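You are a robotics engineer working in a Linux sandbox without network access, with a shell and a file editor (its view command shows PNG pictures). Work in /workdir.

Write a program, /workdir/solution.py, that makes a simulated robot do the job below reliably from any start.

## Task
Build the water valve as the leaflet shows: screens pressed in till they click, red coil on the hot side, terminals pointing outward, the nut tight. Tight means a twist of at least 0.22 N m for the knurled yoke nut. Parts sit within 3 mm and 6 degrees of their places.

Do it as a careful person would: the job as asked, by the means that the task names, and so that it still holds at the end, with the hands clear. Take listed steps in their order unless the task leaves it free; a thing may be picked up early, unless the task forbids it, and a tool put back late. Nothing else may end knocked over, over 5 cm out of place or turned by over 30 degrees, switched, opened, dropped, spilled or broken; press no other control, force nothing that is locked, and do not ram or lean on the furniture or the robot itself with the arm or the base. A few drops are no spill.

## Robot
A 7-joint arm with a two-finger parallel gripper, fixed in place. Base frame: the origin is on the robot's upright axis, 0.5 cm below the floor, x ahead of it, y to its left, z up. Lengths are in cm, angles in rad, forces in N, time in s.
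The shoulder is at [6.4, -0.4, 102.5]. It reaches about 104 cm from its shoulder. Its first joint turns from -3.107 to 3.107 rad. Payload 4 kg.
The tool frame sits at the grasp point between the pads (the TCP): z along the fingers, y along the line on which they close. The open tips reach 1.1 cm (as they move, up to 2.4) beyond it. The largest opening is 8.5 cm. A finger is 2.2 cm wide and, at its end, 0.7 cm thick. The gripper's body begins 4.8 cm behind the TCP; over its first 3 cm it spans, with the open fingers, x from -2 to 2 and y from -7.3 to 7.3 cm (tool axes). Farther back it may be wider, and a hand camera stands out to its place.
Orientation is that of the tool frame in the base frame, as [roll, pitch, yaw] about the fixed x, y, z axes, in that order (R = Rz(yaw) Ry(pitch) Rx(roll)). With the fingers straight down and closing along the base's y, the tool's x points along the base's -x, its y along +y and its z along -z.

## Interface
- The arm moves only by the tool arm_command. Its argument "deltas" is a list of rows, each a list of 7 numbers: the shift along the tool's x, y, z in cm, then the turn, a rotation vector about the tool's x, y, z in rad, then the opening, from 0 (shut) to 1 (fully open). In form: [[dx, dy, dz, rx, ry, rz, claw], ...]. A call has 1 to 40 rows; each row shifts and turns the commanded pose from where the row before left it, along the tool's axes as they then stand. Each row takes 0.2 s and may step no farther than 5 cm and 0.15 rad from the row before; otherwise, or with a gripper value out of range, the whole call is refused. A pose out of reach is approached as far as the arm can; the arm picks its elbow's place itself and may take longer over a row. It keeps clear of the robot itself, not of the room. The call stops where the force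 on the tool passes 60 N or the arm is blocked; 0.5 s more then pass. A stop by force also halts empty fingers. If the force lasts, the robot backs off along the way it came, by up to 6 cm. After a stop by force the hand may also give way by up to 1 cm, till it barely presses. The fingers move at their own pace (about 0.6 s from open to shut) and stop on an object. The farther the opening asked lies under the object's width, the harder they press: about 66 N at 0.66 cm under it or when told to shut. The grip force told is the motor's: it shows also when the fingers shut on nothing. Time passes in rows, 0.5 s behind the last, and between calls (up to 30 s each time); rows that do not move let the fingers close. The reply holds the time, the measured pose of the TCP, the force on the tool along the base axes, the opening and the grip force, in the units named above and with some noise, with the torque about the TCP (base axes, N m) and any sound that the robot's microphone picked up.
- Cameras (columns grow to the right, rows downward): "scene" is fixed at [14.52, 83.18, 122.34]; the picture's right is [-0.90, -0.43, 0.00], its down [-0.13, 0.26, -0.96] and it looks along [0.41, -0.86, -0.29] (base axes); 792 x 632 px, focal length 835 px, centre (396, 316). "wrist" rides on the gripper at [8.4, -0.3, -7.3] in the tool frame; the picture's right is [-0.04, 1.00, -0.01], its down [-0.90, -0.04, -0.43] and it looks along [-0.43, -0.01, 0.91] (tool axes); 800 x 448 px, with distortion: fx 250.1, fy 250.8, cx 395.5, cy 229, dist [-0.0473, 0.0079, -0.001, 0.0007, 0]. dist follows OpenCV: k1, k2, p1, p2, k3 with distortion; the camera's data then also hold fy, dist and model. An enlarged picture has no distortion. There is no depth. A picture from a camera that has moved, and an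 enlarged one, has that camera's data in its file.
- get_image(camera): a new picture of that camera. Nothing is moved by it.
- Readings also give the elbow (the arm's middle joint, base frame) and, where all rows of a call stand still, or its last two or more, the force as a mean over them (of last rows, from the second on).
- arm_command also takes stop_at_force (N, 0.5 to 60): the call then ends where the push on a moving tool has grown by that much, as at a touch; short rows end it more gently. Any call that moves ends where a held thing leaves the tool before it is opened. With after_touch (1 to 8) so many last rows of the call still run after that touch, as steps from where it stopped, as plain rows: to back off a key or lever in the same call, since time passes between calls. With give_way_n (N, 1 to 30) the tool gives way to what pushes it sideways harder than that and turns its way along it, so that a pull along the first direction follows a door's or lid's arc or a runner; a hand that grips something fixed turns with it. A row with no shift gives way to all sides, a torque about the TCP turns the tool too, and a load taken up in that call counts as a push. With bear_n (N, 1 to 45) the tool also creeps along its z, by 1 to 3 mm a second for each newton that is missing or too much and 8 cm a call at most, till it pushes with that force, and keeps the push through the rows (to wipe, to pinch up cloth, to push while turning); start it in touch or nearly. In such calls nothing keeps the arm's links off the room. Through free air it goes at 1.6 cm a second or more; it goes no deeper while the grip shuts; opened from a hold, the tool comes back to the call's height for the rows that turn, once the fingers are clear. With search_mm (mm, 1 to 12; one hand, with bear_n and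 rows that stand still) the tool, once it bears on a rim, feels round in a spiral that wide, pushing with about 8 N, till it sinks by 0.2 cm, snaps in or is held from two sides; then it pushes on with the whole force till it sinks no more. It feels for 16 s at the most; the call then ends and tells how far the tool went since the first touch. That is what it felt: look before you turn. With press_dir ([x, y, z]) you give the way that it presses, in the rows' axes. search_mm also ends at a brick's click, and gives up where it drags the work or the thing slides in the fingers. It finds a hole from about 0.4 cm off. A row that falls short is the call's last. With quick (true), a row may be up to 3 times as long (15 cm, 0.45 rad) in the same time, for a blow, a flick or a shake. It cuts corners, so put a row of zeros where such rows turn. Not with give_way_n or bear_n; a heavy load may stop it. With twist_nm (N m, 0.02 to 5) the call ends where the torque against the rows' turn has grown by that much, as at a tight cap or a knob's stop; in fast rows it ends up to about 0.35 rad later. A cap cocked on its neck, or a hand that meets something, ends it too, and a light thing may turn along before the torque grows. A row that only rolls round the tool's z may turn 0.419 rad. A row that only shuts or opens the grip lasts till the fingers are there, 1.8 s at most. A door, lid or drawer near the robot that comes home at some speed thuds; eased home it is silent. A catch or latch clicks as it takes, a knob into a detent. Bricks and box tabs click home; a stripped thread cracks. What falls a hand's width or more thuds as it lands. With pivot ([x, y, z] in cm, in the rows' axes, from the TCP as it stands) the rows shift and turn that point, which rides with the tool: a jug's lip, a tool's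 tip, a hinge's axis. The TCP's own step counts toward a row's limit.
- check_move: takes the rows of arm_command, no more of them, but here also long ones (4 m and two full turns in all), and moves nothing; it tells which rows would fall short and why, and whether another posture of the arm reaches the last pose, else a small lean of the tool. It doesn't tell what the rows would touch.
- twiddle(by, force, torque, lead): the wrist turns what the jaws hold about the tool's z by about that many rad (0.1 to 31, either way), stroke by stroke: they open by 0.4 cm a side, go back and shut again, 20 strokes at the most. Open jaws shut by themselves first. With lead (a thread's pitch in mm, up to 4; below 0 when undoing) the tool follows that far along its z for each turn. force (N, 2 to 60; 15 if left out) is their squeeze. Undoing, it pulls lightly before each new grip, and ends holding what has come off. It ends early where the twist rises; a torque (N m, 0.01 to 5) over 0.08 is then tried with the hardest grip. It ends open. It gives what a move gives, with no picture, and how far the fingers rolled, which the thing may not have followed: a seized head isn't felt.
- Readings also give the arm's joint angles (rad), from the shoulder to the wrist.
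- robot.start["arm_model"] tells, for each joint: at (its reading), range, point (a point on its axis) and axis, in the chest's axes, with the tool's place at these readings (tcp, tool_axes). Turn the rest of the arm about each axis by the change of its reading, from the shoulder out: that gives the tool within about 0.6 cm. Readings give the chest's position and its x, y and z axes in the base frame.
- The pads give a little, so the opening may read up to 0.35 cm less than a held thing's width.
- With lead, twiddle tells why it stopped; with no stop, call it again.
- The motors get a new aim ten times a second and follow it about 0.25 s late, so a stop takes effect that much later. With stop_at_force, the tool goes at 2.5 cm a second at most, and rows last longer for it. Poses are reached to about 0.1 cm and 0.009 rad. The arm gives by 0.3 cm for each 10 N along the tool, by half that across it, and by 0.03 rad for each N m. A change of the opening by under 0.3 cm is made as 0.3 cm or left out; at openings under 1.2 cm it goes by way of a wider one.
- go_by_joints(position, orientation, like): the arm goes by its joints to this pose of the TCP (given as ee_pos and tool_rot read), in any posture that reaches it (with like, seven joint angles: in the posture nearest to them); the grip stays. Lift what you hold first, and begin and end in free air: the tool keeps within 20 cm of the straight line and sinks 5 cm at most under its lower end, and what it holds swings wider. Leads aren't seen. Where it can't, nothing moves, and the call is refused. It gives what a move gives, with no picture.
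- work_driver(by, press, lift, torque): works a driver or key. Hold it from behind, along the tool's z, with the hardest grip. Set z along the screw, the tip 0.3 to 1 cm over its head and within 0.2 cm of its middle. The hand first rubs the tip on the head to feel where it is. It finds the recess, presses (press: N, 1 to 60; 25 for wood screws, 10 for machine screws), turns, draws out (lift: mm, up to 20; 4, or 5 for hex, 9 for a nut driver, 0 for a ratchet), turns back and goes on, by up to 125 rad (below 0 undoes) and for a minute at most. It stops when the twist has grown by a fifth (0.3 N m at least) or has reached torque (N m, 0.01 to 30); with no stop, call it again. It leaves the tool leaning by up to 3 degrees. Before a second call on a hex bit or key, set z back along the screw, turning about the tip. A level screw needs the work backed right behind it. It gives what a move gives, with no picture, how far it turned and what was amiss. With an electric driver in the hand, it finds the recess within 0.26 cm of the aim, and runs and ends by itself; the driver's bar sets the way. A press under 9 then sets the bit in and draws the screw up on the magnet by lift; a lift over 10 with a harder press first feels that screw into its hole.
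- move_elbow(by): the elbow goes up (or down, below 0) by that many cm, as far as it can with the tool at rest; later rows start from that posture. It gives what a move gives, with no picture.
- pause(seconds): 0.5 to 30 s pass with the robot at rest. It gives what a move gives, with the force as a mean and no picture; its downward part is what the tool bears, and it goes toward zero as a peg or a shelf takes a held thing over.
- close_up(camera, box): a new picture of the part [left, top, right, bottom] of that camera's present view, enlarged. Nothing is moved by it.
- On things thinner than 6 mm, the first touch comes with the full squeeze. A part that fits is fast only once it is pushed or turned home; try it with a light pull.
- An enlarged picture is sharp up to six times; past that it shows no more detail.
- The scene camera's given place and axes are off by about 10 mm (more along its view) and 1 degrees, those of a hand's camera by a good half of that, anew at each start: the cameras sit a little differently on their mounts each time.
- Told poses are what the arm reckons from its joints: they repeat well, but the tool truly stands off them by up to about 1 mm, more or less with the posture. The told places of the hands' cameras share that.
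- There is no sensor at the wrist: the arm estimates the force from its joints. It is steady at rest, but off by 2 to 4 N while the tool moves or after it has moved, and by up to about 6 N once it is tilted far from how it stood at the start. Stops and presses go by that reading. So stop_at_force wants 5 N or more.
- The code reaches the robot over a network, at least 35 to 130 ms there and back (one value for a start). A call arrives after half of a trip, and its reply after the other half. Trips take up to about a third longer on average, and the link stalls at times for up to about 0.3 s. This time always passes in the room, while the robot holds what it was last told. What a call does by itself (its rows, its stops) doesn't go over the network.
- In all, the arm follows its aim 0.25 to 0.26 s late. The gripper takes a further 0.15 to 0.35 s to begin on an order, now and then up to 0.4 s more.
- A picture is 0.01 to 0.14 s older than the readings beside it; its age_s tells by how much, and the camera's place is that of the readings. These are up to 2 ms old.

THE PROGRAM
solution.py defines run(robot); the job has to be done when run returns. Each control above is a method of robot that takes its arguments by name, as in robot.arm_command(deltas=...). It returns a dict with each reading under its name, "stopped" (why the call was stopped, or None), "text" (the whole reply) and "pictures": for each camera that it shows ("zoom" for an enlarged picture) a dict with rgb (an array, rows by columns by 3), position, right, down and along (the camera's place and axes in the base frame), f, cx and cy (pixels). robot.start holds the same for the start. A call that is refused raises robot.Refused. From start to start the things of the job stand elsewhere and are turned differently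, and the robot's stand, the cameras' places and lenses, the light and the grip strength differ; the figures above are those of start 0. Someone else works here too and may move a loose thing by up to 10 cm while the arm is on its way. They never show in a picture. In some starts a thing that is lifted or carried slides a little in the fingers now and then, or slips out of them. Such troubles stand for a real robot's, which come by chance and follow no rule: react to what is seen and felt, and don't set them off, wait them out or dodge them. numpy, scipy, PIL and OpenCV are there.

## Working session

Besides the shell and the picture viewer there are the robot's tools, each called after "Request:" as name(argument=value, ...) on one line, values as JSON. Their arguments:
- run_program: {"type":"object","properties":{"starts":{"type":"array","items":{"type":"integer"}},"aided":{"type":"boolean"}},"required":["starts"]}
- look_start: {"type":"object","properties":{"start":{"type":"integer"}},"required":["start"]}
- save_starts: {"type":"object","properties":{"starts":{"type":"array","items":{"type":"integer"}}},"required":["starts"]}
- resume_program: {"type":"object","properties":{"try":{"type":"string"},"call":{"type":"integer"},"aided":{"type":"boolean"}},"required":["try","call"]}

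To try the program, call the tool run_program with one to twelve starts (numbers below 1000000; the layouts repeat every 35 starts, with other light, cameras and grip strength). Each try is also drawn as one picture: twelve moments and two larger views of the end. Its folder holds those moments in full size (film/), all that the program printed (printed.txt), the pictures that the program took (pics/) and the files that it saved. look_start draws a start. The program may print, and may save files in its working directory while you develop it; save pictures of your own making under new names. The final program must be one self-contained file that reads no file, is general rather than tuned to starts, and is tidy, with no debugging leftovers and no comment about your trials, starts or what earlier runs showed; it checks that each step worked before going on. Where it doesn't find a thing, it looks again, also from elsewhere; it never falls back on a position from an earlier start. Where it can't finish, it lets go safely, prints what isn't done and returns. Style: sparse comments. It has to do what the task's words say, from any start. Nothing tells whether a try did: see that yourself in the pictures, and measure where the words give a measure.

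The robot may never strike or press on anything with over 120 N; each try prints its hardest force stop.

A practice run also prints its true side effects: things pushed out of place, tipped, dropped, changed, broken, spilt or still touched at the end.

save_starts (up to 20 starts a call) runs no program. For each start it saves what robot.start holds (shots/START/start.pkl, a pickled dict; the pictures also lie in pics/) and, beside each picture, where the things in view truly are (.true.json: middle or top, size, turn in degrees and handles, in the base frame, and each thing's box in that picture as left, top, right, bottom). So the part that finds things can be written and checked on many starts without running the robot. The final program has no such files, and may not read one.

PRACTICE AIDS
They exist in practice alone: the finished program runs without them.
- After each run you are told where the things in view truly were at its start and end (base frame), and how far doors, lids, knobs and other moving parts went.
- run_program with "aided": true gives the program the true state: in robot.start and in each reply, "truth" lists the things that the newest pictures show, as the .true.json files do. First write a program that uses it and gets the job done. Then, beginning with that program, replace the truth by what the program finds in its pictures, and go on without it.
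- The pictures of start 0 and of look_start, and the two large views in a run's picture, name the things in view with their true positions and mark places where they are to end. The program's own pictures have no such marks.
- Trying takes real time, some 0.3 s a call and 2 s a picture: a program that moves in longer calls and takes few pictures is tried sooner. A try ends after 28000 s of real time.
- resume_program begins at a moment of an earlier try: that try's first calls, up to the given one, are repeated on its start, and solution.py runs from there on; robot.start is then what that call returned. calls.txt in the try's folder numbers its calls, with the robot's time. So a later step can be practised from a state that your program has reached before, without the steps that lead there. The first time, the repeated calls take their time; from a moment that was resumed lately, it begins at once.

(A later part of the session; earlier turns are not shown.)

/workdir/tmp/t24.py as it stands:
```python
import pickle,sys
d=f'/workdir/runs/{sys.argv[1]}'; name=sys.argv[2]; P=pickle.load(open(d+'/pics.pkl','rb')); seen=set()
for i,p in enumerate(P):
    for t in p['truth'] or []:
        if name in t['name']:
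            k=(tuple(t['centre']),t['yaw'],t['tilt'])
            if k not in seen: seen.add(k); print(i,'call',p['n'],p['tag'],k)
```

Request:
run_program(starts=[8,29,22,19,9,34,15,1], aided=true)

```text
start 8: the program ran to its end; ended at 792 s after 455 calls; force stops 0; side effects: none; picture: runs/024_start8/film.png
truly, at the start (base frame, cm): diaphragm middle [46.2, 39.1, 74.6], turned 97.0 degrees; plunger middle [64.5, 21.6, 75.6], turned 108.0 degrees; plunger guide middle [43.1, 10.1, 76.5], turned -167.0 degrees; red coil middle [54.3, -4.6, 75.5], turned -178.0 degrees; diaphragm middle [92.1, 18.3, 74.6], turned -91.0 degrees; plunger middle [68.0, 18.5, 75.6], turned -65.0 degrees; plunger guide middle [52.3, 25.3, 76.5], turned 10.0 degrees; blue coil middle [56.9, 22.7, 75.1], turned 149.0 degrees; coil yoke middle [58.9, -29.7, 74.4], turned -75.0 degrees; inlet screen middle [46.7, -0.5, 74.8], turned 56.0 degrees; inlet screen middle [57.1, 16.5, 74.8], turned 57.0 degrees; knurled yoke nut middle [51.8, -13.7, 75.0], turned 179.0 degrees
truly, at the end (base frame, cm): diaphragm middle [46.2, 39.1, 74.6], turned 97.0 degrees; plunger middle [64.5, 21.6, 75.6], turned 108.0 degrees; plunger guide middle [43.1, 10.1, 76.5], turned -167.0 degrees; red coil middle [51.4, 13.9, 75.1], turned -180.0 degrees; diaphragm middle [55.9, -28.0, 74.6], turned 157.0 degrees; plunger middle [68.0, 18.5, 75.6], turned -65.0 degrees; plunger guide middle [52.3, 25.3, 76.5], turned 10.0 degrees; blue coil middle [56.9, 22.7, 75.1], turned 149.0 degrees; coil yoke middle [56.0, 36.1, 74.4], turned 23.0 degrees; inlet screen middle [66.9, -54.1, 74.8], turned -63.0 degrees; inlet screen middle [46.0, -24.1, 74.8], turned 0.0 degrees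; knurled yoke nut middle [51.8, -13.7, 75.0], turned 179.0 degrees; plunger rack middle [66.3, 20.0, 74.5], turned -41.0 degrees

start 29: the program ran to its end; ended at 893 s after 503 calls; force stops 0; side effects: none; picture: runs/024_start29/film.png
truly, at the start (base frame, cm): diaphragm middle [89.0, -25.2, 75.5], turned -148.0 degrees; plunger middle [70.8, -32.6, 76.4], turned 6.0 degrees; plunger guide middle [47.4, -22.3, 77.3], turned 152.0 degrees; red coil middle [34.1, -35.1, 76.0], turned 125.0 degrees; diaphragm middle [62.9, -23.1, 75.5], turned -109.0 degrees; plunger middle [66.5, -32.7, 76.4], turned 116.0 degrees; plunger guide middle [40.3, -33.2, 77.3], turned -20.0 degrees; blue coil middle [66.7, -42.1, 76.0], turned -106.0 degrees; coil yoke middle [37.5, -67.0, 75.3], turned -27.0 degrees; inlet screen middle [74.6, -23.6, 75.7], turned 79.0 degrees; inlet screen middle [39.9, -49.9, 75.7], turned -83.0 degrees; knurled yoke nut middle [43.9, -27.1, 75.9], turned -129.0 degrees; plunger rack middle [68.6, -32.6, 75.4], turned -178.0 degrees
truly, at the end (base frame, cm): diaphragm middle [64.0, -14.0, 75.5], turned -116.0 degrees; plunger middle [70.8, -32.6, 76.4], turned 6.0 degrees; plunger guide middle [47.4, -22.3, 77.3], turned 152.0 degrees; red coil middle [31.3, -40.1, 76.0], turned 180.0 degrees; diaphragm middle [89.4, -12.6, 75.5], turned -112.0 degrees; plunger middle [66.5, -32.7, 76.4], turned 116.0 degrees; plunger guide middle [40.3, -33.2, 77.3], turned -20.0 degrees; blue coil middle [66.7, -42.1, 76.0], turned -106.0 degrees; coil yoke middle [54.1, -16.1, 75.3], turned 180.0 degrees; inlet screen middle [74.6, -23.6, 75.7], turned 79.0 degrees; inlet screen middle [39.9, -49.9, 75.7], turned -83.0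 degrees; knurled yoke nut middle [68.1, -4.1, 75.9], turned 98.0 degrees

start 22: the program ran to its end; ended at 604 s after 341 calls; force stops 0; side effects: none; picture: runs/024_start22/film.png
truly, at the start (base frame, cm): diaphragm middle [40.6, 33.0, 82.5], turned -118.0 degrees; plunger middle [52.0, 33.5, 83.5], turned 104.0 degrees; plunger guide middle [48.5, 15.0, 84.4], turned -74.0 degrees; red coil middle [73.5, 45.6, 83.0], turned -27.0 degrees; diaphragm middle [77.6, 27.1, 82.5], turned -42.0 degrees; plunger middle [53.0, 29.0, 83.5], turned 16.0 degrees; plunger guide middle [64.5, 27.9, 84.4], turned 180.0 degrees; blue coil middle [75.9, 14.3, 83.0], turned 155.0 degrees; coil yoke middle [49.6, -17.5, 82.3], turned 150.0 degrees; inlet screen middle [54.7, -9.1, 82.7], turned 18.0 degrees; inlet screen middle [57.0, 23.6, 82.7], turned -40.0 degrees; knurled yoke nut middle [48.5, -0.1, 82.9], turned 44.0 degrees
truly, at the end (base frame, cm): diaphragm middle [40.6, 33.0, 82.5], turned -118.0 degrees; plunger middle [52.0, 33.5, 83.5], turned 104.0 degrees; plunger guide middle [48.5, 15.0, 84.4], turned -74.0 degrees; red coil middle [44.7, 23.7, 83.0], turned -22.0 degrees; diaphragm middle [77.6, 27.1, 82.5], turned -42.0 degrees; plunger middle [53.0, 29.0, 83.5], turned 16.0 degrees; plunger guide middle [64.5, 27.9, 84.4], turned 180.0 degrees; blue coil middle [75.9, 14.3, 83.0], turned 155.0 degrees; coil yoke middle [46.0, 43.9, 82.3], turned -135.0 degrees; inlet screen middle [50.0, -2.0, 82.7], turned 22.0 degrees; inlet screen middle [68.0, 50.4, 82.7], turned 26.0 degrees; knurled yoke nut middle [46.0, -24.0, 82.9], turned 138.0 degrees; wood stain tin middle [67.7, -19.6, 87.8], turned -154.0 degrees

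start 19: the program ran to its end; ended at 552 s after 299 calls; force stops 0; side effects: none; picture: runs/024_start19/film.png
truly, at the start (base frame, cm): diaphragm middle [59.9, 3.2, 72.6], turned -61.0 degrees; plunger middle [49.5, 37.4, 73.5], turned -57.0 degrees; plunger guide middle [52.8, 20.6, 74.4], turned -38.0 degrees; red coil middle [72.9, -12.9, 73.0], turned -164.0 degrees; diaphragm middle [63.5, 28.8, 72.6], turned -135.0 degrees; plunger middle [51.1, 33.0, 73.5], turned -122.0 degrees; plunger guide middle [63.8, 35.3, 74.4], turned -48.0 degrees; blue coil middle [74.0, 43.7, 73.0], turned 126.0 degrees; coil yoke middle [42.9, 19.7, 72.3], turned 173.0 degrees; inlet screen middle [47.7, 3.7, 72.7], turned -84.0 degrees; inlet screen middle [49.3, 26.0, 72.7], turned 109.0 degrees; knurled yoke nut middle [74.0, 22.6, 73.0], turned -175.0 degrees
truly, at the end (base frame, cm): diaphragm middle [48.0, -16.0, 72.6], turned -115.0 degrees; plunger middle [49.5, 37.4, 73.5], turned -57.0 degrees; plunger guide middle [75.9, -36.6, 72.8], turned 23.0 degrees; red coil middle [59.3, -25.8, 73.0], turned 157.0 degrees; diaphragm middle [86.3, -38.3, 72.6], turned 140.0 degrees; plunger middle [51.1, 33.0, 73.5], turned -122.0 degrees; plunger guide middle [62.0, -16.0, 74.4], turned -101.0 degrees; blue coil middle [74.0, 43.7, 73.0], turned 126.0 degrees; coil yoke middle [52.2, -6.0, 72.3], turned 158.0 degrees; inlet screen middle [47.7, 3.7, 72.7], turned -84.0 degrees; inlet screen middle [49.3, 26.0, 72.7], turned 109.0 degrees; knurled yoke nut middle [74.0, 22.6, 73.0], turned -175.0 degrees

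start 9: the program ran to its end; ended at 602 s after 330 calls; force stops 0; side effects: none; picture: runs/024_start9/film.png
truly, at the start (base frame, cm): diaphragm middle [72.3, 44.4, 76.0], turned 32.0 degrees; plunger middle [54.1, 39.4, 77.0], turned -164.0 degrees; plunger guide middle [46.8, 25.9, 77.9], turned -98.0 degrees; red coil middle [66.9, -3.8, 76.5], turned 99.0 degrees; diaphragm middle [78.4, 36.5, 76.0], turned 25.0 degrees; plunger middle [53.4, 34.8, 77.0], turned -8.0 degrees; plunger guide middle [42.6, 31.6, 77.9], turned 142.0 degrees; blue coil middle [52.5, 18.0, 76.5], turned -69.0 degrees; coil yoke middle [77.0, -5.6, 75.7], turned -74.0 degrees; inlet screen middle [72.6, 29.4, 76.2], turned -33.0 degrees; inlet screen middle [76.3, 16.6, 76.2], turned 173.0 degrees; knurled yoke nut middle [48.4, -4.1, 76.4], turned -175.0 degrees; lid middle [50.4, 51.5, 91.2], turned -34.0 degrees; plunger rack middle [53.7, 37.1, 75.9], turned -99.0 degrees; penetrating oil can middle [50.4, 51.5, 83.7], turned -34.0 degrees
truly, at the end (base frame, cm): diaphragm middle [72.3, 44.4, 76.0], turned 32.0 degrees; plunger middle [54.1, 39.4, 77.0], turned -164.0 degrees; plunger guide middle [85.0, -12.5, 76.2], turned -95.0 degrees; red coil middle [63.6, -3.2, 76.5], turned 112.0 degrees; diaphragm middle [78.4, 36.5, 76.0], turned 25.0 degrees; plunger middle [53.4, 34.8, 77.0], turned -8.0 degrees; plunger guide middle [50.0, -4.0, 77.9], turned 101.0 degrees; blue coil middle [52.5, 18.0, 76.5], turned -69.0 degrees; coil yoke middle [77.0, -5.6, 75.7], turned -74.0 degrees; inlet screen middle [93.2, -17.6, 76.1], turned 114.0 degrees; inlet screen middle [50.0, 6.0, 76.2], turned 180.0 degrees; knurled yoke nut middle [56.1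, -12.0, 76.4], turned 28.0 degrees; spray bottle middle [72.7, -28.2, 89.6], turned 152.0 degrees

start 34: the program ran to its end; ended at 598 s after 345 calls; force stops 0; side effects: none; picture: runs/024_start34/film.png
truly, at the start (base frame, cm): diaphragm middle [50.9, 11.6, 76.9], turned -131.0 degrees; plunger middle [70.7, 33.9, 77.9], turned 89.0 degrees; plunger guide middle [63.9, 28.5, 78.9], turned -136.0 degrees; red coil middle [46.3, -14.4, 77.4], turned -117.0 degrees; diaphragm middle [79.4, 34.5, 76.9], turned -159.0 degrees; plunger middle [68.8, 29.8, 77.9], turned -102.0 degrees; plunger guide middle [64.0, 18.9, 78.9], turned -78.0 degrees; blue coil middle [62.9, 33.6, 77.4], turned -36.0 degrees; coil yoke middle [57.8, -15.6, 76.6], turned -29.0 degrees; inlet screen middle [78.1, -14.0, 77.0], turned 154.0 degrees; inlet screen middle [61.9, -5.3, 77.0], turned 33.0 degrees; knurled yoke nut middle [49.6, 44.5, 77.3], turned -140.0 degrees; spray bottle middle [66.9, -33.8, 90.2], turned 12.0 degrees
truly, at the end (base frame, cm): diaphragm middle [75.7, 49.7, 76.9], turned -172.0 degrees; plunger middle [70.7, 33.9, 77.9], turned 89.0 degrees; plunger guide middle [54.0, 26.0, 78.9], turned -139.0 degrees; red coil middle [53.1, 1.9, 77.4], turned 180.0 degrees; diaphragm middle [52.0, 35.8, 76.9], turned -136.0 degrees; plunger middle [68.8, 29.8, 77.9], turned -102.0 degrees; plunger guide middle [48.1, 56.5, 77.0], turned 64.0 degrees; blue coil middle [62.9, 33.6, 77.4], turned -36.0 degrees; coil yoke middle [57.8, -15.6, 76.6], turned -29.0 degrees; inlet screen middle [78.1, -14.0, 77.0], turned 154.0 degrees; inlet screen middle [61.9, -5.3, 77.0], turned 33.0 degrees; knurled yoke nut middle [52.0, 16.0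, 77.3], turned 11.0 degrees

start 15: the program ran to its end; ended at 620 s after 344 calls; force stops 0; side effects: none; picture: runs/024_start15/film.png
truly, at the start (base frame, cm): diaphragm middle [53.8, 21.1, 69.7], turned 26.0 degrees; plunger middle [63.4, 14.3, 70.6], turned -71.0 degrees; plunger guide middle [68.2, 13.7, 71.5], turned 6.0 degrees; red coil middle [66.3, 19.0, 70.2], turned 144.0 degrees; diaphragm middle [69.9, 29.5, 69.7], turned -67.0 degrees; plunger middle [62.9, 10.5, 70.6], turned 146.0 degrees; plunger guide middle [82.4, 24.7, 71.5], turned -107.0 degrees; blue coil middle [61.2, -4.4, 70.2], turned -38.0 degrees; coil yoke middle [80.6, -17.0, 69.5], turned -58.0 degrees; inlet screen middle [68.3, -12.2, 69.9], turned -129.0 degrees; inlet screen middle [81.2, 10.8, 69.9], turned 36.0 degrees; knurled yoke nut middle [77.3, -7.3, 70.1], turned -16.0 degrees; lid middle [67.9, -27.3, 81.4], turned 119.0 degrees; stain powder tub middle [67.9, -27.3, 75.2], turned 119.0 degrees
truly, at the end (base frame, cm): diaphragm middle [54.2, 13.9, 69.7], turned 21.0 degrees; plunger middle [63.4, 14.3, 70.6], turned -71.0 degrees; plunger guide middle [71.7, 44.7, 69.8], turned -91.0 degrees; red coil middle [55.4, 31.7, 70.2], turned -157.0 degrees; diaphragm middle [73.4, 48.3, 69.7], turned 33.0 degrees; plunger middle [62.9, 10.5, 70.6], turned 146.0 degrees; plunger guide middle [56.2, 4.0, 71.5], turned -80.0 degrees; blue coil middle [61.2, -4.4, 70.2], turned -38.0 degrees; coil yoke middle [62.0, 24.0, 69.5], turned 0.0 degrees; inlet screen middle [68.3, -12.2, 69.9], turned -129.0 degrees; inlet screen middle [81.2, 10.8, 69.9], turned 36.0 degrees; knurled yoke nut middle [77.3, -7.3, 70.1], turned -16.0 degrees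; plunger rack middle [63.1, 12.4, 69.6], turned -97.0 degrees

start 1: the program ran to its end; ended at 195 s after 126 calls; force stops 0; side effects: none; picture: runs/024_start1/film.png
truly, at the start (base frame, cm): diaphragm middle [53.2, 26.0, 70.7], turned 156.0 degrees; plunger middle [46.8, 7.0, 71.6], turned 157.0 degrees; plunger guide middle [42.0, 21.1, 72.5], turned -108.0 degrees; red coil middle [45.3, 13.9, 71.2], turned 111.0 degrees; diaphragm middle [81.5, 21.7, 70.7], turned -77.0 degrees; plunger middle [46.2, 3.0, 71.6], turned 63.0 degrees; plunger guide middle [70.1, 5.4, 72.5], turned -132.0 degrees; blue coil middle [41.9, -15.5, 71.2], turned 23.0 degrees; coil yoke middle [44.8, -8.6, 70.5], turned -20.0 degrees; inlet screen middle [69.9, 18.0, 70.9], turned -46.0 degrees; inlet screen middle [51.3, -16.5, 70.9], turned 174.0 degrees; knurled yoke nut middle [54.6, -23.6, 71.1], turned 21.0 degrees; wood stain tin middle [59.2, -38.2, 75.5], turned 47.0 degrees; plunger rack middle [46.5, 5.0, 70.6], turned -99.0 degrees
truly, at the end (base frame, cm): diaphragm middle [53.2, 26.0, 70.7], turned 156.0 degrees; plunger middle [46.8, 7.0, 71.6], turned 157.0 degrees; plunger guide middle [42.0, 21.1, 72.5], turned -108.0 degrees; red coil middle [45.3, 13.9, 71.2], turned 111.0 degrees; diaphragm middle [81.5, 21.7, 70.7], turned -77.0 degrees; plunger middle [46.2, 3.0, 71.6], turned 63.0 degrees; plunger guide middle [70.1, 5.4, 72.5], turned -132.0 degrees; blue coil middle [41.9, -15.5, 71.2], turned 23.0 degrees; coil yoke middle [44.8, -8.6, 70.5], turned -20.0 degrees; inlet screen middle [69.9, 18.0, 70.9], turned -46.0 degrees; inlet screen middle [58.0, 11.9, 70.9], turned -158.0 degrees; knurled yoke nut middle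 [54.6, -23.6, 71.1], turned 21.0 degrees; plunger rack middle [46.5, 5.0, 70.6], turned -99.0 degrees; lid middle [65.8, 37.2, 80.8], turned 55.0 degrees
```

```bash
cd /workdir && for d in runs/024_start*; do echo == $d; grep "^=====\|^MISHAP\|^ROUGH\|^RECOV\|^SET DOWN\|no far" $d/log.txt | cut -c1-130; done
```

```text
== runs/024_start1
===== FAR screen
no far place
SET DOWN screen0:0.00@[58.  12.  70.9] -3.88 [ 0.  0. -1.] [0.924 0.383 0.   ]
== runs/024_start15
===== FAR red coil
SET DOWN red coil90:0.00@[56.  32.  70.8] 8.05 [-0.    -0.001 -1.   ] [ 1. -0. -0.]
SET DOWN red coil0:0.00@[56.  32.  70.2] -4.2 [ 0.316 -0.763 -0.564] [ 0.216 -0.521  0.826]
SET DOWN red coil0:0.00@[56.  32.  70.2] -4.33 [-0.001 -0.    -1.   ] [ 0.924  0.383 -0.001]
RECOVERED red coil
===== FAR yoke
SET DOWN yoke6:0.00@[62. 24. 70.] -2.98 [ 0.345  0.    -0.939] [ 0.939 -0.     0.345]
SET DOWN yoke0:0.00@[62.  24.  69.6] -3.45 [-0.  0. -1.] [ 1. -0. -0.]
RECOVERED yoke
===== FAR guide
SET DOWN guide0:0.00@[56.   4.  71.4] -2.81 [ 0.208  0.208 -0.956] [0.676 0.676 0.294]
RECOVERED guide
===== FAR diaphragm
SET DOWN diaphragm0:0.00@[54.  14.  69.9] -2.86 [ 0.002  0.001 -1.   ] [0.924 0.383 0.002]
RECOVERED diaphragm
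== runs/024_start19
===== FAR yoke
MISHAP (setup) the fingers did not close on the yoke
SET DOWN yoke0:0.00@[52.  -6.  72.3] -4.09 [-0.  0. -1.] [ 0.924 -0.383 -0.   ]
RECOVERED yoke
===== FAR guide
SET DOWN guide0:0.00@[ 62.  -16.   74.3] -3.41 [-0.003  0.001 -1.   ] [ 0.924 -0.383 -0.003]
RECOVERED guide
===== FAR diaphragm
SET DOWN diaphragm0:0.00@[ 48.  -16.   72.6] -4.01 [-0.002  0.001 -1.   ] [ 0.924 -0.383 -0.002]
RECOVERED diaphragm
===== FAR red coil
SET DOWN red coil6:0.00@[ 60.  -26.   73.1] -3.83 [ 0.32  -0.133 -0.938] [ 0.867 -0.359  0.347]
SET DOWN red coil0:0.00@[ 60. -26.  73.] -4.33 [ 0. -0. -1.] [ 0.924 -0.383  0.   ]
RECOVERED red coil
== runs/024_start22
===== FAR yoke
SET DOWN yoke0:0.00@[46.  44.  82.2] -4.06 [ 0.203  0.203 -0.958] [0.677 0.677 0.287]
RECOVERED yoke
===== FAR nut
SET DOWN nut0:0.00@[ 46.  -24.   82.9] -3.85 [-0.319 -0.768 -0.556] [-0.212 -0.514  0.831]
SET DOWN nut0:0.00@[ 46.  -24.   82.9] -4.3 [-0.001  0.001 -1.   ] [ 0.924 -0.383 -0.001]
RECOVERED nut
===== FAR red coil
SET DOWN red coil0:0.00@[44.  24.  82.9] -2.89 [ 0.404 -0.167 -0.9  ] [ 0.831 -0.344  0.437]
RECOVERED red coil
===== FAR screen
SET DOWN screen0:0.00@[50.  -2.  82.6] -3.96 [ 0.  0. -1.] [0.924 0.383 0.   ]
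RECOVERED screen
== runs/024_start29
===== FAR diaphragm
SET DOWN diaphragm6:0.00@[ 64.  -14.   75.7] -3.85 [ 0.321 -0.133 -0.938] [ 0.866 -0.359  0.348]
SET DOWN diaphragm0:0.00@[ 64.  -14.   75.6] -4.31 [ 0.  0. -1.] [ 0.924 -0.383  0.   ]
RECOVERED diaphragm
===== FAR yoke
MISHAP the fingers did not close on the yoke
MISHAP the fingers met something beside the yoke
SET DOWN yoke34:0.00@[ 60.  -22.   76.8] -0.51 [ 0.    -0.825 -0.565] [-1. -0. -0.]
SET DOWN yoke0:0.00@[ 54.  -16.   75.3] -3.75 [-0.005  0.    -1.   ] [ 1.     0.    -0.005]
RECOVERED yoke
===== FAR red coil
SET DOWN red coil0:0.00@[ 32.  -40.   75.9] -3.25 [ 0.44  -0.    -0.898] [0.898 0.    0.44 ]
SET DOWN red coil0:0.00@[ 32.  -40.   75.9] -4.33 [-0.003  0.    -1.   ] [ 1.     0.    -0.003]
RECOVERED red coil
===== FAR nut
SET DOWN nut90:0.00@[68.  -4.  76.1] 8.68 [ 0.347 -0.347 -0.871] [-0.616  0.616 -0.491]
SET DOWN nut0:0.00@[68.  -4.  75.9] -3.33 [ 0.    -0.904 -0.428] [-0.    -0.428  0.904]
SET DOWN nut0:0.00@[68.  -4.  75.9] -3.49 [-0.003  0.    -1.   ] [ 1.     0.    -0.003]
RECOVERED nut
== runs/024_start34
===== FAR guide
SET DOWN guide0:0.00@[54.  26.  78.9] -4.18 [ 0.001  0.    -1.   ] [0.924 0.383 0.001]
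RECOVERED guide
===== FAR red coil
SET DOWN red coil0:0.00@[52.  36.  77.4] -3.28 [ 0.207  0.207 -0.956] [0.676 0.676 0.293]
SET DOWN red coil0:0.00@[54.   2.  77.4] -3.75 [ 0.002  0.    -1.   ] [ 1.    -0.     0.002]
RECOVERED red coil
===== FAR diaphragm
SET DOWN diaphragm0:0.00@[52. 36. 77.] -3.23 [ 0.207  0.207 -0.956] [0.676 0.676 0.293]
SET DOWN diaphragm0:0.00@[52. 36. 77.] -3.61 [ 0.002  0.002 -1.   ] [0.707 0.707 0.003]
RECOVERED diaphragm
===== FAR nut
MISHAP (setup) the nut is not where it was
SET DOWN nut0:0.00@[52.  16.  77.4] -3.3 [-0.345  0.832 -0.434] [-0.166  0.401  0.901]
SET DOWN nut0:0.00@[52.  16.  77.4] -4.31 [-0.001 -0.001 -1.   ] [ 0.924  0.383 -0.001]
RECOVERED nut
== runs/024_start8
===== FAR screen
SET DOWN screen0:0.00@[ 46.  -24.   74.7] -3.63 [ 0.  0. -1.] [ 1. -0.  0.]
RECOVERED screen
===== FAR yoke
SET DOWN yoke6:0.00@[56.  36.  74.7] -3.5 [ 0.316  0.131 -0.94 ] [0.868 0.36  0.342]
SET DOWN yoke0:0.00@[56.  36.  74.3] -3.85 [-0.002 -0.001 -1.   ] [ 0.924  0.383 -0.002]
RECOVERED yoke
===== FAR diaphragm
MISHAP (setup) the fingers did not close on the diaphragm
MISHAP the fingers did not close on the diaphragm
MISHAP the fingers did not close on the diaphragm
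SET DOWN diaphragm0:0.00@[ 56.  -28.   74.6] -3.16 [-0.263 -0.634 -0.728] [-0.278 -0.672  0.686]
SET DOWN diaphragm0:0.00@[ 56.  -28.   74.6] -4.31 [-0.003  0.001 -1.   ] [ 0.924 -0.383 -0.004]
RECOVERED diaphragm
===== FAR red coil
MISHAP the fingers did not close on the red coil
SET DOWN red coil0:0.00@[52. 14. 75.] -3.33 [ 0.196  0.    -0.981] [ 0.981 -0.     0.196]
RECOVERED red coil
== runs/024_start9
===== FAR screen
SET DOWN screen0:0.00@[50.   6.  76.1] -3.79 [ 0.2   0.   -0.98] [ 0.98 -0.    0.2 ]
RECOVERED screen
===== FAR nut
SET DOWN nut103:0.00@[ 56.  -12.   76.8] 8.33 [ 0.258  0.624 -0.738] [0.282 0.682 0.675]
SET DOWN nut0:0.00@[ 56.  -12.   76.4] -4.32 [ 0.111  0.046 -0.993] [-0.917 -0.38  -0.12 ]
SET DOWN nut0:0.00@[ 56.  -12.   76.4] -4.3 [ 0.003 -0.001 -1.   ] [ 0.924 -0.383  0.003]
RECOVERED nut
===== FAR red coil
MISHAP (setup) the fingers did not close on the red coil
SET DOWN red coil0:0.00@[64.  -4.  76.4] -4.2 [-0.003  0.006 -1.   ] [-0.383  0.924  0.007]
RECOVERED red coil
===== FAR guide
SET DOWN guide0:0.00@[50.  -4.  77.8] -3.6 [-0.003  0.    -1.   ] [ 1.     0.    -0.003]
RECOVERED guide
```

```bash
cd /workdir && for s in 8 29 19 9; do echo == $s; grep -B7 "^MISHAP" runs/024_start$s/log.txt | grep "^grasp\|^MISHAP\|^grip\|^close" | cut -c1-200; done; python3 tmp/t24.py 024_start8 diaphragm | tail -20
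```

```text
== 8
close diaphragm0:0.93@[92.1 18.3 74.6] -> [diaphragm0:0.92@[92.1 18.3 74.6]] diaphragm1:0.92@[92.1 18.3 74.6]
grip diaphragm0:0.92@[92.1 18.3 74.6] cost 4.2 3.76 w 1.2762673383160992 z [ 0.728 -0.472 -0.498] x [ 0.417 -0.271  0.867]
grasp diaphragm 0.71 1.28 1.5
MISHAP (setup) the fingers did not close on the diaphragm
close diaphragm0:0.94@[92.6 18.4 74.6] -> [diaphragm0:0.90@[92.5 18.5 74.7]] diaphragm1:0.90@[92.5 18.5 74.7]
grip diaphragm0:0.90@[92.5 18.5 74.7] cost 4.09 3.76 w 1.2762673383160992 z [ 0.728 -0.472 -0.498] x [ 0.418 -0.271  0.867]
grasp diaphragm 0.71 1.28 3.2
MISHAP the fingers did not close on the diaphragm
grasp diaphragm 0.65 1.28 2.0
MISHAP the fingers did not close on the diaphragm
close red coil0:0.88@[75.3 47.  75. ] -> [red coil0:0.84@[75.2 47.  75. ]] red coil1:0.85@[75.2 47.  75. ]
grip red coil0:0.84@[75.2 47.  75. ] cost 1.59 1.59 w 2.977957122737565 z [ 0.409  0.149 -0.9  ] x [0.846 0.309 0.435]
grasp red coil 1.84 2.98 0.0
MISHAP the fingers did not close on the red coil
== 29
grasp yoke 1.51 2.55 4.3
MISHAP the fingers did not close on the yoke
close yoke90:0.91@[ 87.6 -13.9  76. ] -> [yoke90:0.69@[ 87.6 -14.   76. ], yoke89:0.81@[ 87.7 -14.   75.9], yoke0:0.29@[ 87.7 -13.7  75.7]] yoke89:0.81@[ 87.7 -14.   75.9]
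grip yoke89:0.81@[ 87.7 -14.   75.9] cost 8.02 8.02 w 1.0376860185846153 z [ 0.365 -0.237 -0.9  ] x [ 0.755 -0.49   0.435]
MISHAP the fingers met something beside the yoke
== 19
close yoke0:0.93@[42.8 19.6 72.3] -> [yoke0:0.90@[42.9 19.7 72.3]] yoke1:0.90@[42.9 19.7 72.3]
grip yoke0:0.90@[42.9 19.7 72.3] cost 0.03 0.03 w 2.779171938342712 z [ 0.  0. -1.] x [ 0.992 -0.123  0.   ]
grasp yoke 1.73 2.78 0.1
MISHAP (setup) the fingers did not close on the yoke
== 9
close red coil0:0.91@[67.1 -4.6 76.4] -> [red coil0:0.84@[67.  -4.6 76.4]] red coil1:0.84@[67.  -4.6 76.4]
grip red coil0:0.84@[67.  -4.6 76.4] cost 0.07 0.07 w 2.957769653774017 z [ 0.  0. -1.] x [ 0.155 -0.988  0.   ]
grasp red coil 1.84 2.96 0.1
MISHAP (setup) the fingers did not close on the red coil
0 call 3  ((46.2, 39.1, 74.6), 97.0, 0)
0 call 3  ((92.1, 18.3, 74.6), -91.0, 0)
81 call 222 diaphragm ((92.5, 18.5, 74.6), -86.0, 0)
97 call 261 diaphragm ((92.6, 18.5, 74.6), -102.0, 0)
112 call 301 diaphragm ((93.0, 18.7, 74.6), -89.0, 0)
127 call 345 diaphragm ((55.9, -28.1, 74.6), 158.0, 0)
129 call 360 red coil ((55.9, -28.0, 74.6), 157.0, 0)
```

```bash
cd /workdir && cat src/30_parts.py | sed -n 1,107p; grep -n "^grip diaphragm\|^grasp diaphragm" runs/024_start8/log.txt runs/014_start8/log.txt runs/019_start1058/log.txt runs/*_start29/log.txt | cut -c1-200
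```

```text
# ---------------------------------------------------------------- the kit, at a scale of one

SIDE, INLET_X, RACK_HOLE = 3., -5.2, 2.2
PLATE_TOP, BOWL_FLOOR, BOWL_RIM, INLET_RIM, STUD_TOP = .4, 3., 3.8, 5.2, 8.9


def valve_shape():
    shape = Shape(step=.15).box((-3.8, -1.6), (-6, 6), (.4, .8), edges=False)
    shape.box((-1, 1), (-3, 3), (.4, 2.4), edges=False).box((0, 4.8), (-.8, .8), (.8, 2.4), edges=False)
    shape.cylinder(.3, 4.2, STUD_TOP, rims=())
    for y in (-SIDE, SIDE):
        shape.box((INLET_X, 0), (y - 1, y + 1), (.4, 2.4), edges=False)
        shape.cylinder(1.56, .4, BOWL_RIM, 0, y, rims=(1,), bore=1.2).ring(1.145, 3.67, 0, y).ring(.177, BOWL_FLOOR, 0, y)
        shape.cylinder(1.35, .4, 5.17, INLET_X, y, rims=(1,), bore=1.1).ring(1.022, 5.1, INLET_X, y)
        shape.cylinder(1.6, 2.87, 3.27, INLET_X, y)
        shape.line(*[(-7.9 + .7 * a, y + 1.8 * b, .41) for a, b in ((1, 1), (1, -1), (-1, -1), (-1, 1), (1, 1))])
    shape.step = .5
    return shape.box((-9, 4.6), (-8, 8), (0, .31))


def coil_shape(colour):
    shape = Shape(colour, .2).box((-1.43, 1.43), (-1.33, 1.33), (.03, 2.53))
    shape.box((1.43, 2.09), (-.98, .98), (.9, 1.96))
    for y in (-.55, .55):
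        shape.box((2.1, 3.), (y - .03, y + .03), (1.1, 1.7))
    shape.step = .07
    return shape.ring(.643, 2.6).ring(.643, 0)


def yoke_shape():
    shape = Shape('grey', .2).box((-4.4, 4.4), (-1.2, 1.2), (0, .2), edges=False)
    for side in (-1, 1):
        shape.box((-4.38, 4.38), (side * 1.11, side * 1.3), (.03, 1.05))
        for z in (0, .2):
            shape.line((side * 4.4, -1.1, z), (side * 4.4, 1.1, z))
    shape.step = .08
    for radius, x in ((.685, -SIDE), (.375, 0), (.685, SIDE)):
        shape.ring(radius, .2, x).ring(radius, 0, x)
    return shape


SHAPES = {
    'valve': valve_shape(),
    'screen': Shape('yellow').cylinder(.995, .09, .59).ring(.79, .59)
                     .box((-.725, .725), (-.145, .145), (.57, 1.97)),
    'diaphragm': Shape('black').cylinder(1.123, 0, .2, rims=(1,))
                        .cylinder(.6, .2, 1.7, rims=(1,), bore=.42).ring(.36, 1.63),
    'plunger': Shape('grey', .08).cylinder(.33, .1, 2.7).ring(.265, 2.8).ring(.265, 0),
    'guide': Shape('yellow').cylinder(1.1, .07, 1.9).cylinder(.6, 1.9, 5.3).ring(.4, 5.5),
    'red coil': coil_shape('red'),
    'blue coil': coil_shape('blue'),
    'yoke': yoke_shape(),
    'nut': Shape('black').cylinder(.8, 0, 1.45, rims=(0,)).cylinder(1.39, 1.48, 2.43, rims=(0,))
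                  .ring(1.342, 2.5).ring(.327, 2.5).ring(.327, 0),
    'rack': Shape('grey', .2).box((-4, 4), (-1.6, 1.6), (0, 1.4)).ring(.39, 1.4, -RACK_HOLE).ring(.39, 1.4, RACK_HOLE),
}

# Ways to hold a part, the one for fitting first: closing axis (None on a round face), width,
# the point between the pads and how far the fingertips go past it.
COIL_GRIPS = [(1, 2.8, (0, 0, 1.4), .8), (0, 4.5, (.75, 0, 1.4), .7), (2, 2.6, (0, 0, 1.3), .7)]
GRIPS = {
    'screen': [(1, .3, (0, 0, 1.6), .4), (None, 2., (0, 0, .4), .3)],
    'diaphragm': [(None, 1.2, (0, 0, 1.35), .38), (None, 2.24, (0, 0, .15), .4)],
    'plunger': [(None, .66, (0, 0, 2.25), .6), (None, .66, (0, 0, 2.2), .2)],
    'guide': [(None, 1.2, (0, 0, 4.), .9), (None, 1.2, (0, 0, 3.6), .5), (None, 2.2, (0, 0, 1.3), .7)],
    'red coil': COIL_GRIPS,
    'blue coil': COIL_GRIPS,
    'yoke': [(1, 2.6, (0, 0, .6), .35), (2, 1.1, (0, .6, .55), 1.), (2, 1.1, (0, -.6, .55), 1.)],
    'nut': [(None, 2.8, (0, 0, 1.95), .5), (None, 1.6, (0, 0, .6), .5)],
}

# In the valve's frame: x of the seat, the height of the part's foot there, and where the way in begins.
SEATS = {
    'screen': (INLET_X, 4.4, INLET_RIM), 'diaphragm': (0, BOWL_FLOOR, BOWL_RIM), 'plunger': (0, 3.8, 4.7),
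    'guide': (0, 3.25, 6.6), 'red coil': (0, 5.15, 8.75), 'blue coil': (0, 5.15, 8.75), 'yoke': (0, 7.75, STUD_TOP),
    'nut': (0, 7.95, STUD_TOP),
}

# Ways in which a thing can lie: its tilt, and its roll about its own axis, in degrees.
COIL_RESTS = [(0, 0), (180, 0), (90, 90), (90, -90), (-90, 0)]
RESTS = {
    'screen': [(0, 0), (121, 90), (100, 0), (90, 45), (90, 90), (90, 135)], 'diaphragm': [(0, 0), (109, 0), (180, 0)],
    'plunger': [(0, 0), (90, 0)], 'guide': [(0, 0), (97, 0)], 'red coil': COIL_RESTS, 'blue coil': COIL_RESTS,
    'yoke': [(0, 0), (180, 0), (90, 90)], 'nut': [(0, 0), (90, 0), (68, 0), (180, 0)], 'rack': [(0, 0)],
}
ROUND = ('diaphragm', 'plunger', 'guide', 'nut')
TOPPLES_AT = {'plunger': .12, 'guide': .35, 'nut': .35, 'red coil': .6, 'blue coil': .6}


def finger_shape(width):
    """The two fingers, in the tool's frame."""
    shape, tip = Shape(), tip_reach(width)
    for side in (-1, 1):
        inner, outer = side * width / 2, side * (width / 2 + .65)
        shape.line((1.1, outer, tip - 1.6), (1.1, outer, tip - .5)).line((-1.1, inner, tip - 3.3), (-1.1, inner, tip - .5))
        shape.line((.96, inner, tip - .14), (.96, outer, tip - .14)).line((-.6, inner, tip), (.6, inner, tip))
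    return shape


def finger_cover(width):
    shape, tip = Shape(), tip_reach(width)
    for side in (-1, 1):
        shape.box((-1.15, 1.1), side * (width / 2 + np.array([-.05, .72])), (tip - 6, tip), edges=False)
        shape.box((-1, 1), side * (width / 2 + np.array([.3, 1.5])), (tip - 6, tip - 1.6), edges=False)
    return shape

runs/024_start8/log.txt:268:grip diaphragm0:0.93@[92.1 18.3 74.6] cost 4.18 3.76 w 1.2762673383160992 z [ 0.728 -0.472 -0.498] x [ 0.417 -0.271  0.867]
runs/024_start8/log.txt:274:grip diaphragm0:0.92@[92.1 18.3 74.6] cost 4.2 3.76 w 1.2762673383160992 z [ 0.728 -0.472 -0.498] x [ 0.417 -0.271  0.867]
runs/024_start8/log.txt:279:grasp diaphragm 0.71 1.28 1.5
runs/024_start8/log.txt:315:grip diaphragm0:0.94@[92.6 18.4 74.6] cost 4.09 3.76 w 1.2762673383160992 z [ 0.728 -0.472 -0.498] x [ 0.417 -0.271  0.867]
runs/024_start8/log.txt:321:grip diaphragm0:0.90@[92.5 18.5 74.7] cost 4.09 3.76 w 1.2762673383160992 z [ 0.728 -0.472 -0.498] x [ 0.418 -0.271  0.867]
runs/024_start8/log.txt:326:grasp diaphragm 0.71 1.28 3.2
runs/024_start8/log.txt:359:grip diaphragm0:0.93@[92.7 18.5 74.6] cost 4.03 3.76 w 1.2762673383160992 z [ 0.728 -0.472 -0.498] x [ 0.418 -0.27   0.867]
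runs/024_start8/log.txt:365:grip diaphragm0:0.91@[92.6 18.5 74.7] cost 4.05 3.76 w 1.2762673383160992 z [ 0.728 -0.472 -0.498] x [ 0.418 -0.271  0.867]
runs/024_start8/log.txt:373:grasp diaphragm 0.65 1.28 2.0
runs/024_start8/log.txt:406:grip diaphragm0:0.93@[93.1 18.7 74.6] cost 4.25 3.6 w 1.2762673383160992 z [ 0.644 -0.24  -0.726] x [ 0.72  -0.132  0.682]
runs/024_start8/log.txt:412:grip diaphragm0:0.90@[93.  18.7 74.7] cost 4.26 3.6 w 1.2762673383160992 z [ 0.644 -0.239 -0.726] x [ 0.72  -0.131  0.682]
runs/024_start8/log.txt:419:grasp diaphragm 0.92 1.28 36.1
runs/024_start8/log.txt:430:grip diaphragm0:0.00@[ 55.9 -28.1  74.6] cost 0.02 0.02 w 1.2762673383160992 z [ 0.  0. -1.] x [ 0.872 -0.49   0.   ]
runs/024_start8/log.txt:436:grip diaphragm0:0.92@[ 55.9 -28.1  74.7] cost 0.02 0.02 w 1.2762673383160992 z [ 0.  0. -1.] x [ 0.872 -0.49   0.   ]
runs/024_start8/log.txt:441:grasp diaphragm 0.92 1.28 37.0
runs/014_start8/log.txt:214:grip diaphragm0:0.94@[92.1 18.3 74.6] cost 4.6 3.76 w 1.2759496219359303 z [ 0.728 -0.472 -0.498] x [ 0.417 -0.271  0.867]
runs/014_start8/log.txt:220:grip diaphragm0:0.91@[92.1 18.3 74.6] cost 4.64 3.76 w 1.2759496219359303 z [ 0.727 -0.472 -0.498] x [ 0.417 -0.271  0.867]
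runs/014_start8/log.txt:228:grasp diaphragm 0.92 1.28 14.8
runs/014_start8/log.txt:239:grip diaphragm0:0.00@[55.9 36.  74.6] cost 0.0 0.0 w 1.2759496219359303 z [ 0.  0. -1.] x [0.811 0.585 0.   ]
runs/014_start8/log.txt:245:grip diaphragm0:0.89@[56.9 35.1 74.6] cost 0.0 0.0 w 1.2759496219359303 z [ 0.  0. -1.] x [0.824 0.567 0.   ]
runs/014_start8/log.txt:250:grasp diaphragm 0.92 1.28 35.2
runs/014_start8/log.txt:268:grip diaphragm0:0.93@[46.3 39.2 74.6] cost 0.0 0.0 w 1.2759496219359303 z [ 0.  0. -1.] x [0.717 0.697 0.   ]
runs/014_start8/log.txt:274:grip diaphragm0:0.90@[46.2 39.1 74.6] cost 0.0 0.0 w 1.2759496219359303 z [ 0.  0. -1.] x [0.717 0.697 0.   ]
runs/014_start8/log.txt:280:grasp diaphragm 0.92 1.28 33.6
runs/019_start1058/log.txt:203:grip diaphragm0:0.94@[92.1 18.4 74.6] cost 3.62 3.22 w 1.2751103226408134 z [ 0.633 -0.268 -0.726] x [ 0.614 -0.398  0.682]
runs/019_start1058/log.txt:209:grip diaphragm0:0.92@[92.  18.4 74.7] cost 3.58 3.22 w 1.2751103226408134 z [ 0.633 -0.267 -0.726] x [ 0.614 -0.397  0.682]
runs/019_start1058/log.txt:216:grasp diaphragm 0.92 1.28 23.1
runs/019_start1058/log.txt:256:grip diaphragm109:0.77@[99.3 11.9 74.7] cost 91.1 90.19 w 2.3802059355961855 z [ 0.248 -0.192 -0.95 ] x [-0.003  0.98  -0.199]
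runs/019_start1058/log.txt:262:grip diaphragm114:0.78@[99.2 12.1 74.6] cost 90.56 89.94 w 2.3802059355961855 z [ 0.255 -0.182 -0.95 ] x [-0.041  0.979 -0.199]
runs/019_start1058/log.txt:270:grip diaphragm114:0.78@[99.2 12.1 74.6] cost 90.56 89.94 w 2.3802059355961855 z [ 0.255 -0.182 -0.95 ] x [-0.041  0.979 -0.199]
runs/019_start1058/log.txt:276:grip diaphragm114:0.79@[99.3 12.1 74.6] cost 91.19 90.41 w 2.3802059355961855 z [ 0.254 -0.184 -0.95 ] x [-0.035  0.979 -0.199]
runs/019_start1058/log.txt:284:grip diaphragm114:0.79@[99.3 12.1 74.6] cost 91.19 90.41 w 2.3802059355961855 z [ 0.254 -0.184 -0.95 ] x [-0.035  0.979 -0.199]
runs/019_start1058/log.txt:290:grip diaphragm114:0.79@[99.3 12.1 74.6] cost 91.03 90.18 w 2.3802059355961855 z [ 0.255 -0.182 -0.95 ] x [-0.04   0.979 -0.199]
runs/019_start1058/log.txt:298:grip diaphragm114:0.79@[99.3 12.1 74.6] cost 91.03 90.18 w 2.3802059355961855 z [ 0.255 -0.182 -0.95 ] x [-0.04   0.979 -0.199]
runs/019_start1058/log.txt:304:grip diaphragm114:0.78@[99.2 12.2 74.7] cost 90.74 90.16 w 2.3802059355961855 z [ 0.254 -0.184 -0.95 ] x [-0.034  0.979 -0.199]
runs/019_start1058/log.txt:312:grip diaphragm114:0.78@[99.2 12.2 74.7] cost 90.74 90.16 w 2.3802059355961855 z [ 0.254 -0.184 -0.95 ] x [-0.034  0.979 -0.199]
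runs/019_start1058/log.txt:318:grip diaphragm114:0.80@[99.1 12.2 74.7] cost 90.74 90.17 w 2.3802059355961855 z [ 0.253 -0.185 -0.95 ] x [-0.031  0.98  -0.199]
runs/019_start1058/log.txt:326:grip diaphragm114:0.80@[99.1 12.2 74.7] cost 90.74 90.17 w 2.3802059355961855 z [ 0.253 -0.185 -0.95 ] x [-0.031  0.98  -0.199]
runs/019_start1058/log.txt:332:grip diaphragm114:0.80@[99.2 12.2 74.7] cost 90.54 89.93 w 2.3802059355961855 z [ 0.255 -0.182 -0.95 ] x [-0.041  0.979 -0.199]
runs/019_start1058/log.txt:340:grip diaphragm114:0.80@[99.2 12.2 74.7] cost 90.54 89.93 w 2.3802059355961855 z [ 0.255 -0.182 -0.95 ] x [-0.041  0.979 -0.199]
runs/019_start1058/log.txt:346:grip diaphragm114:0.79@[99.2 12.1 74.6] cost 90.6 89.98 w 2.3802059355961855 z [ 0.255 -0.182 -0.95 ] x [-0.042  0.979 -0.199]
runs/019_start1058/log.txt:354:grip diaphragm114:0.79@[99.2 12.1 74.6] cost 90.6 89.98 w 2.3802059355961855 z [ 0.255 -0.182 -0.95 ] x [-0.042  0.979 -0.199]
runs/019_start1058/log.txt:360:grip diaphragm114:0.79@[99.2 12.2 74.7] cost 90.51 89.9 w 2.3802059355961855 z [ 0.255 -0.182 -0.95 ] x [-0.042  0.979 -0.199]
runs/015_start29/log.txt:245:grip diaphragm0:0.92@[ 62.9 -23.1  75.5] cost 0.0 0.0 w 1.178021888709328 z [ 0.  0. -1.] x [ 0.927 -0.376  0.   ]
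runs/015_start29/log.txt:251:grip diaphragm0:0.91@[ 62.9 -23.   75.6] cost 0.0 0.0 w 1.178021888709328 z [ 0.  0. -1.] x [ 0.927 -0.375  0.   ]
runs/015_start29/log.txt:259:grasp diaphragm 0.84 1.18 19.9
runs/015_start29/log.txt:278:grip diaphragm0:0.92@[ 88.9 -25.1  75.5] cost 1.86 1.86 w 1.178021888709328 z [ 0.416 -0.126 -0.9  ] x [ 0.862 -0.261  0.435]
runs/015_start29/log.txt:284:grip diaphragm0:0.91@[ 88.9 -25.1  75.6] cost 1.67 1.67 w 1.178021888709328 z [ 0.416 -0.126 -0.9  ] x [ 0.862 -0.261  0.435]
runs/015_start29/log.txt:288:grasp diaphragm 0.67 1.18 50.4
runs/015_start29/log.txt:299:grip diaphragm0:0.00@[ 64.  -14.1  75.6] cost 0.04 0.04 w 1.178021888709328 z [ 0.  0. -1.] x [ 0.972 -0.235  0.   ]
runs/015_start29/log.txt:306:grip diaphragm0:0.91@[ 64.2 -14.3  75.6] cost 0.04 0.04 w 1.178021888709328 z [ 0.  0. -1.] x [ 0.971 -0.239  0.   ]
runs/015_start29/log.txt:313:grasp diaphragm 0.84 1.18 52.1
runs/018_start29/log.txt:289:grip diaphragm0:0.94@[ 62.9 -23.1  75.5] cost 0.0 0.0 w 1.178676990781219 z [ 0.  0. -1.] x [ 0.927 -0.376  0.   ]
runs/018_start29/log.txt:295:grip diaphragm0:0.91@[ 62.9 -23.1  75.6] cost 0.0 0.0 w 1.178676990781219 z [ 0.  0. -1.] x [ 0.927 -0.376  0.   ]
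runs/018_start29/log.txt:303:grasp diaphragm 0.84 1.18 19.2
runs/018_start29/log.txt:321:grip diaphragm0:0.93@[ 88.9 -25.1  75.5] cost 1.73 1.73 w 1.178676990781219 z [ 0.416 -0.126 -0.9  ] x [ 0.862 -0.261  0.435]
runs/018_start29/log.txt:327:grip diaphragm0:0.84@[ 88.9 -25.1  75.6] cost 1.59 1.59 w 1.178676990781219 z [ 0.416 -0.126 -0.9  ] x [ 0.862 -0.261  0.435]
runs/018_start29/log.txt:335:grasp diaphragm 0.67 1.18 59.5
runs/018_start29/log.txt:346:grip diaphragm6:0.00@[ 64.1 -14.   75.6] cost 0.23 0.23 w 1.178676990781219 z [-0.097  0.023 -0.995] x [ 0.967 -0.234 -0.1  ]
runs/018_start29/log.txt:352:grip diaphragm0:0.91@[ 64.3 -14.1  75.6] cost 0.0 0.0 w 1.178676990781219 z [ 0.  0. -1.] x [ 0.972 -0.236  0.   ]
runs/018_start29/log.txt:357:grasp diaphragm 0.84 1.18 51.6
runs/024_start29/log.txt:132:grip diaphragm0:0.93@[ 62.8 -23.1  75.6] cost 0.0 0.0 w 1.1772808315490264 z [ 0.  0. -1.] x [ 0.927 -0.376  0.   ]
runs/024_start29/log.txt:138:grip diaphragm0:0.91@[ 62.9 -23.1  75.6] cost 0.0 0.0 w 1.1772808315490264 z [ 0.  0. -1.] x [ 0.927 -0.376  0.   ]
runs/024_start29/log.txt:142:grasp diaphragm 0.84 1.18 54.3
runs/024_start29/log.txt:149:grip diaphragm0:0.93@[ 88.9 -25.2  75.6] cost 1.7 1.7 w 1.1772808315490264 z [ 0.416 -0.126 -0.9  ] x [ 0.862 -0.262  0.435]
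runs/024_start29/log.txt:155:grip diaphragm0:0.91@[ 88.9 -25.1  75.5] cost 1.77 1.77 w 1.1772808315490264 z [ 0.416 -0.126 -0.9  ] x [ 0.862 -0.261  0.435]
runs/024_start29/log.txt:161:grasp diaphragm 0.79 1.18 16.8
runs/024_start29/log.txt:171:grip diaphragm5:0.00@[ 64.1 -14.1  75.6] cost 0.23 0.23 w 1.1772808315490264 z [-0.097  0.024 -0.995] x [ 0.967 -0.235 -0.1  ]
runs/024_start29/log.txt:177:grip diaphragm0:0.90@[ 64.1 -14.1  75.6] cost 0.0 0.0 w 1.1772808315490264 z [ 0.  0. -1.] x [ 0.972 -0.236  0.   ]
runs/024_start29/log.txt:183:grasp diaphragm 0.84 1.18 21.1
```

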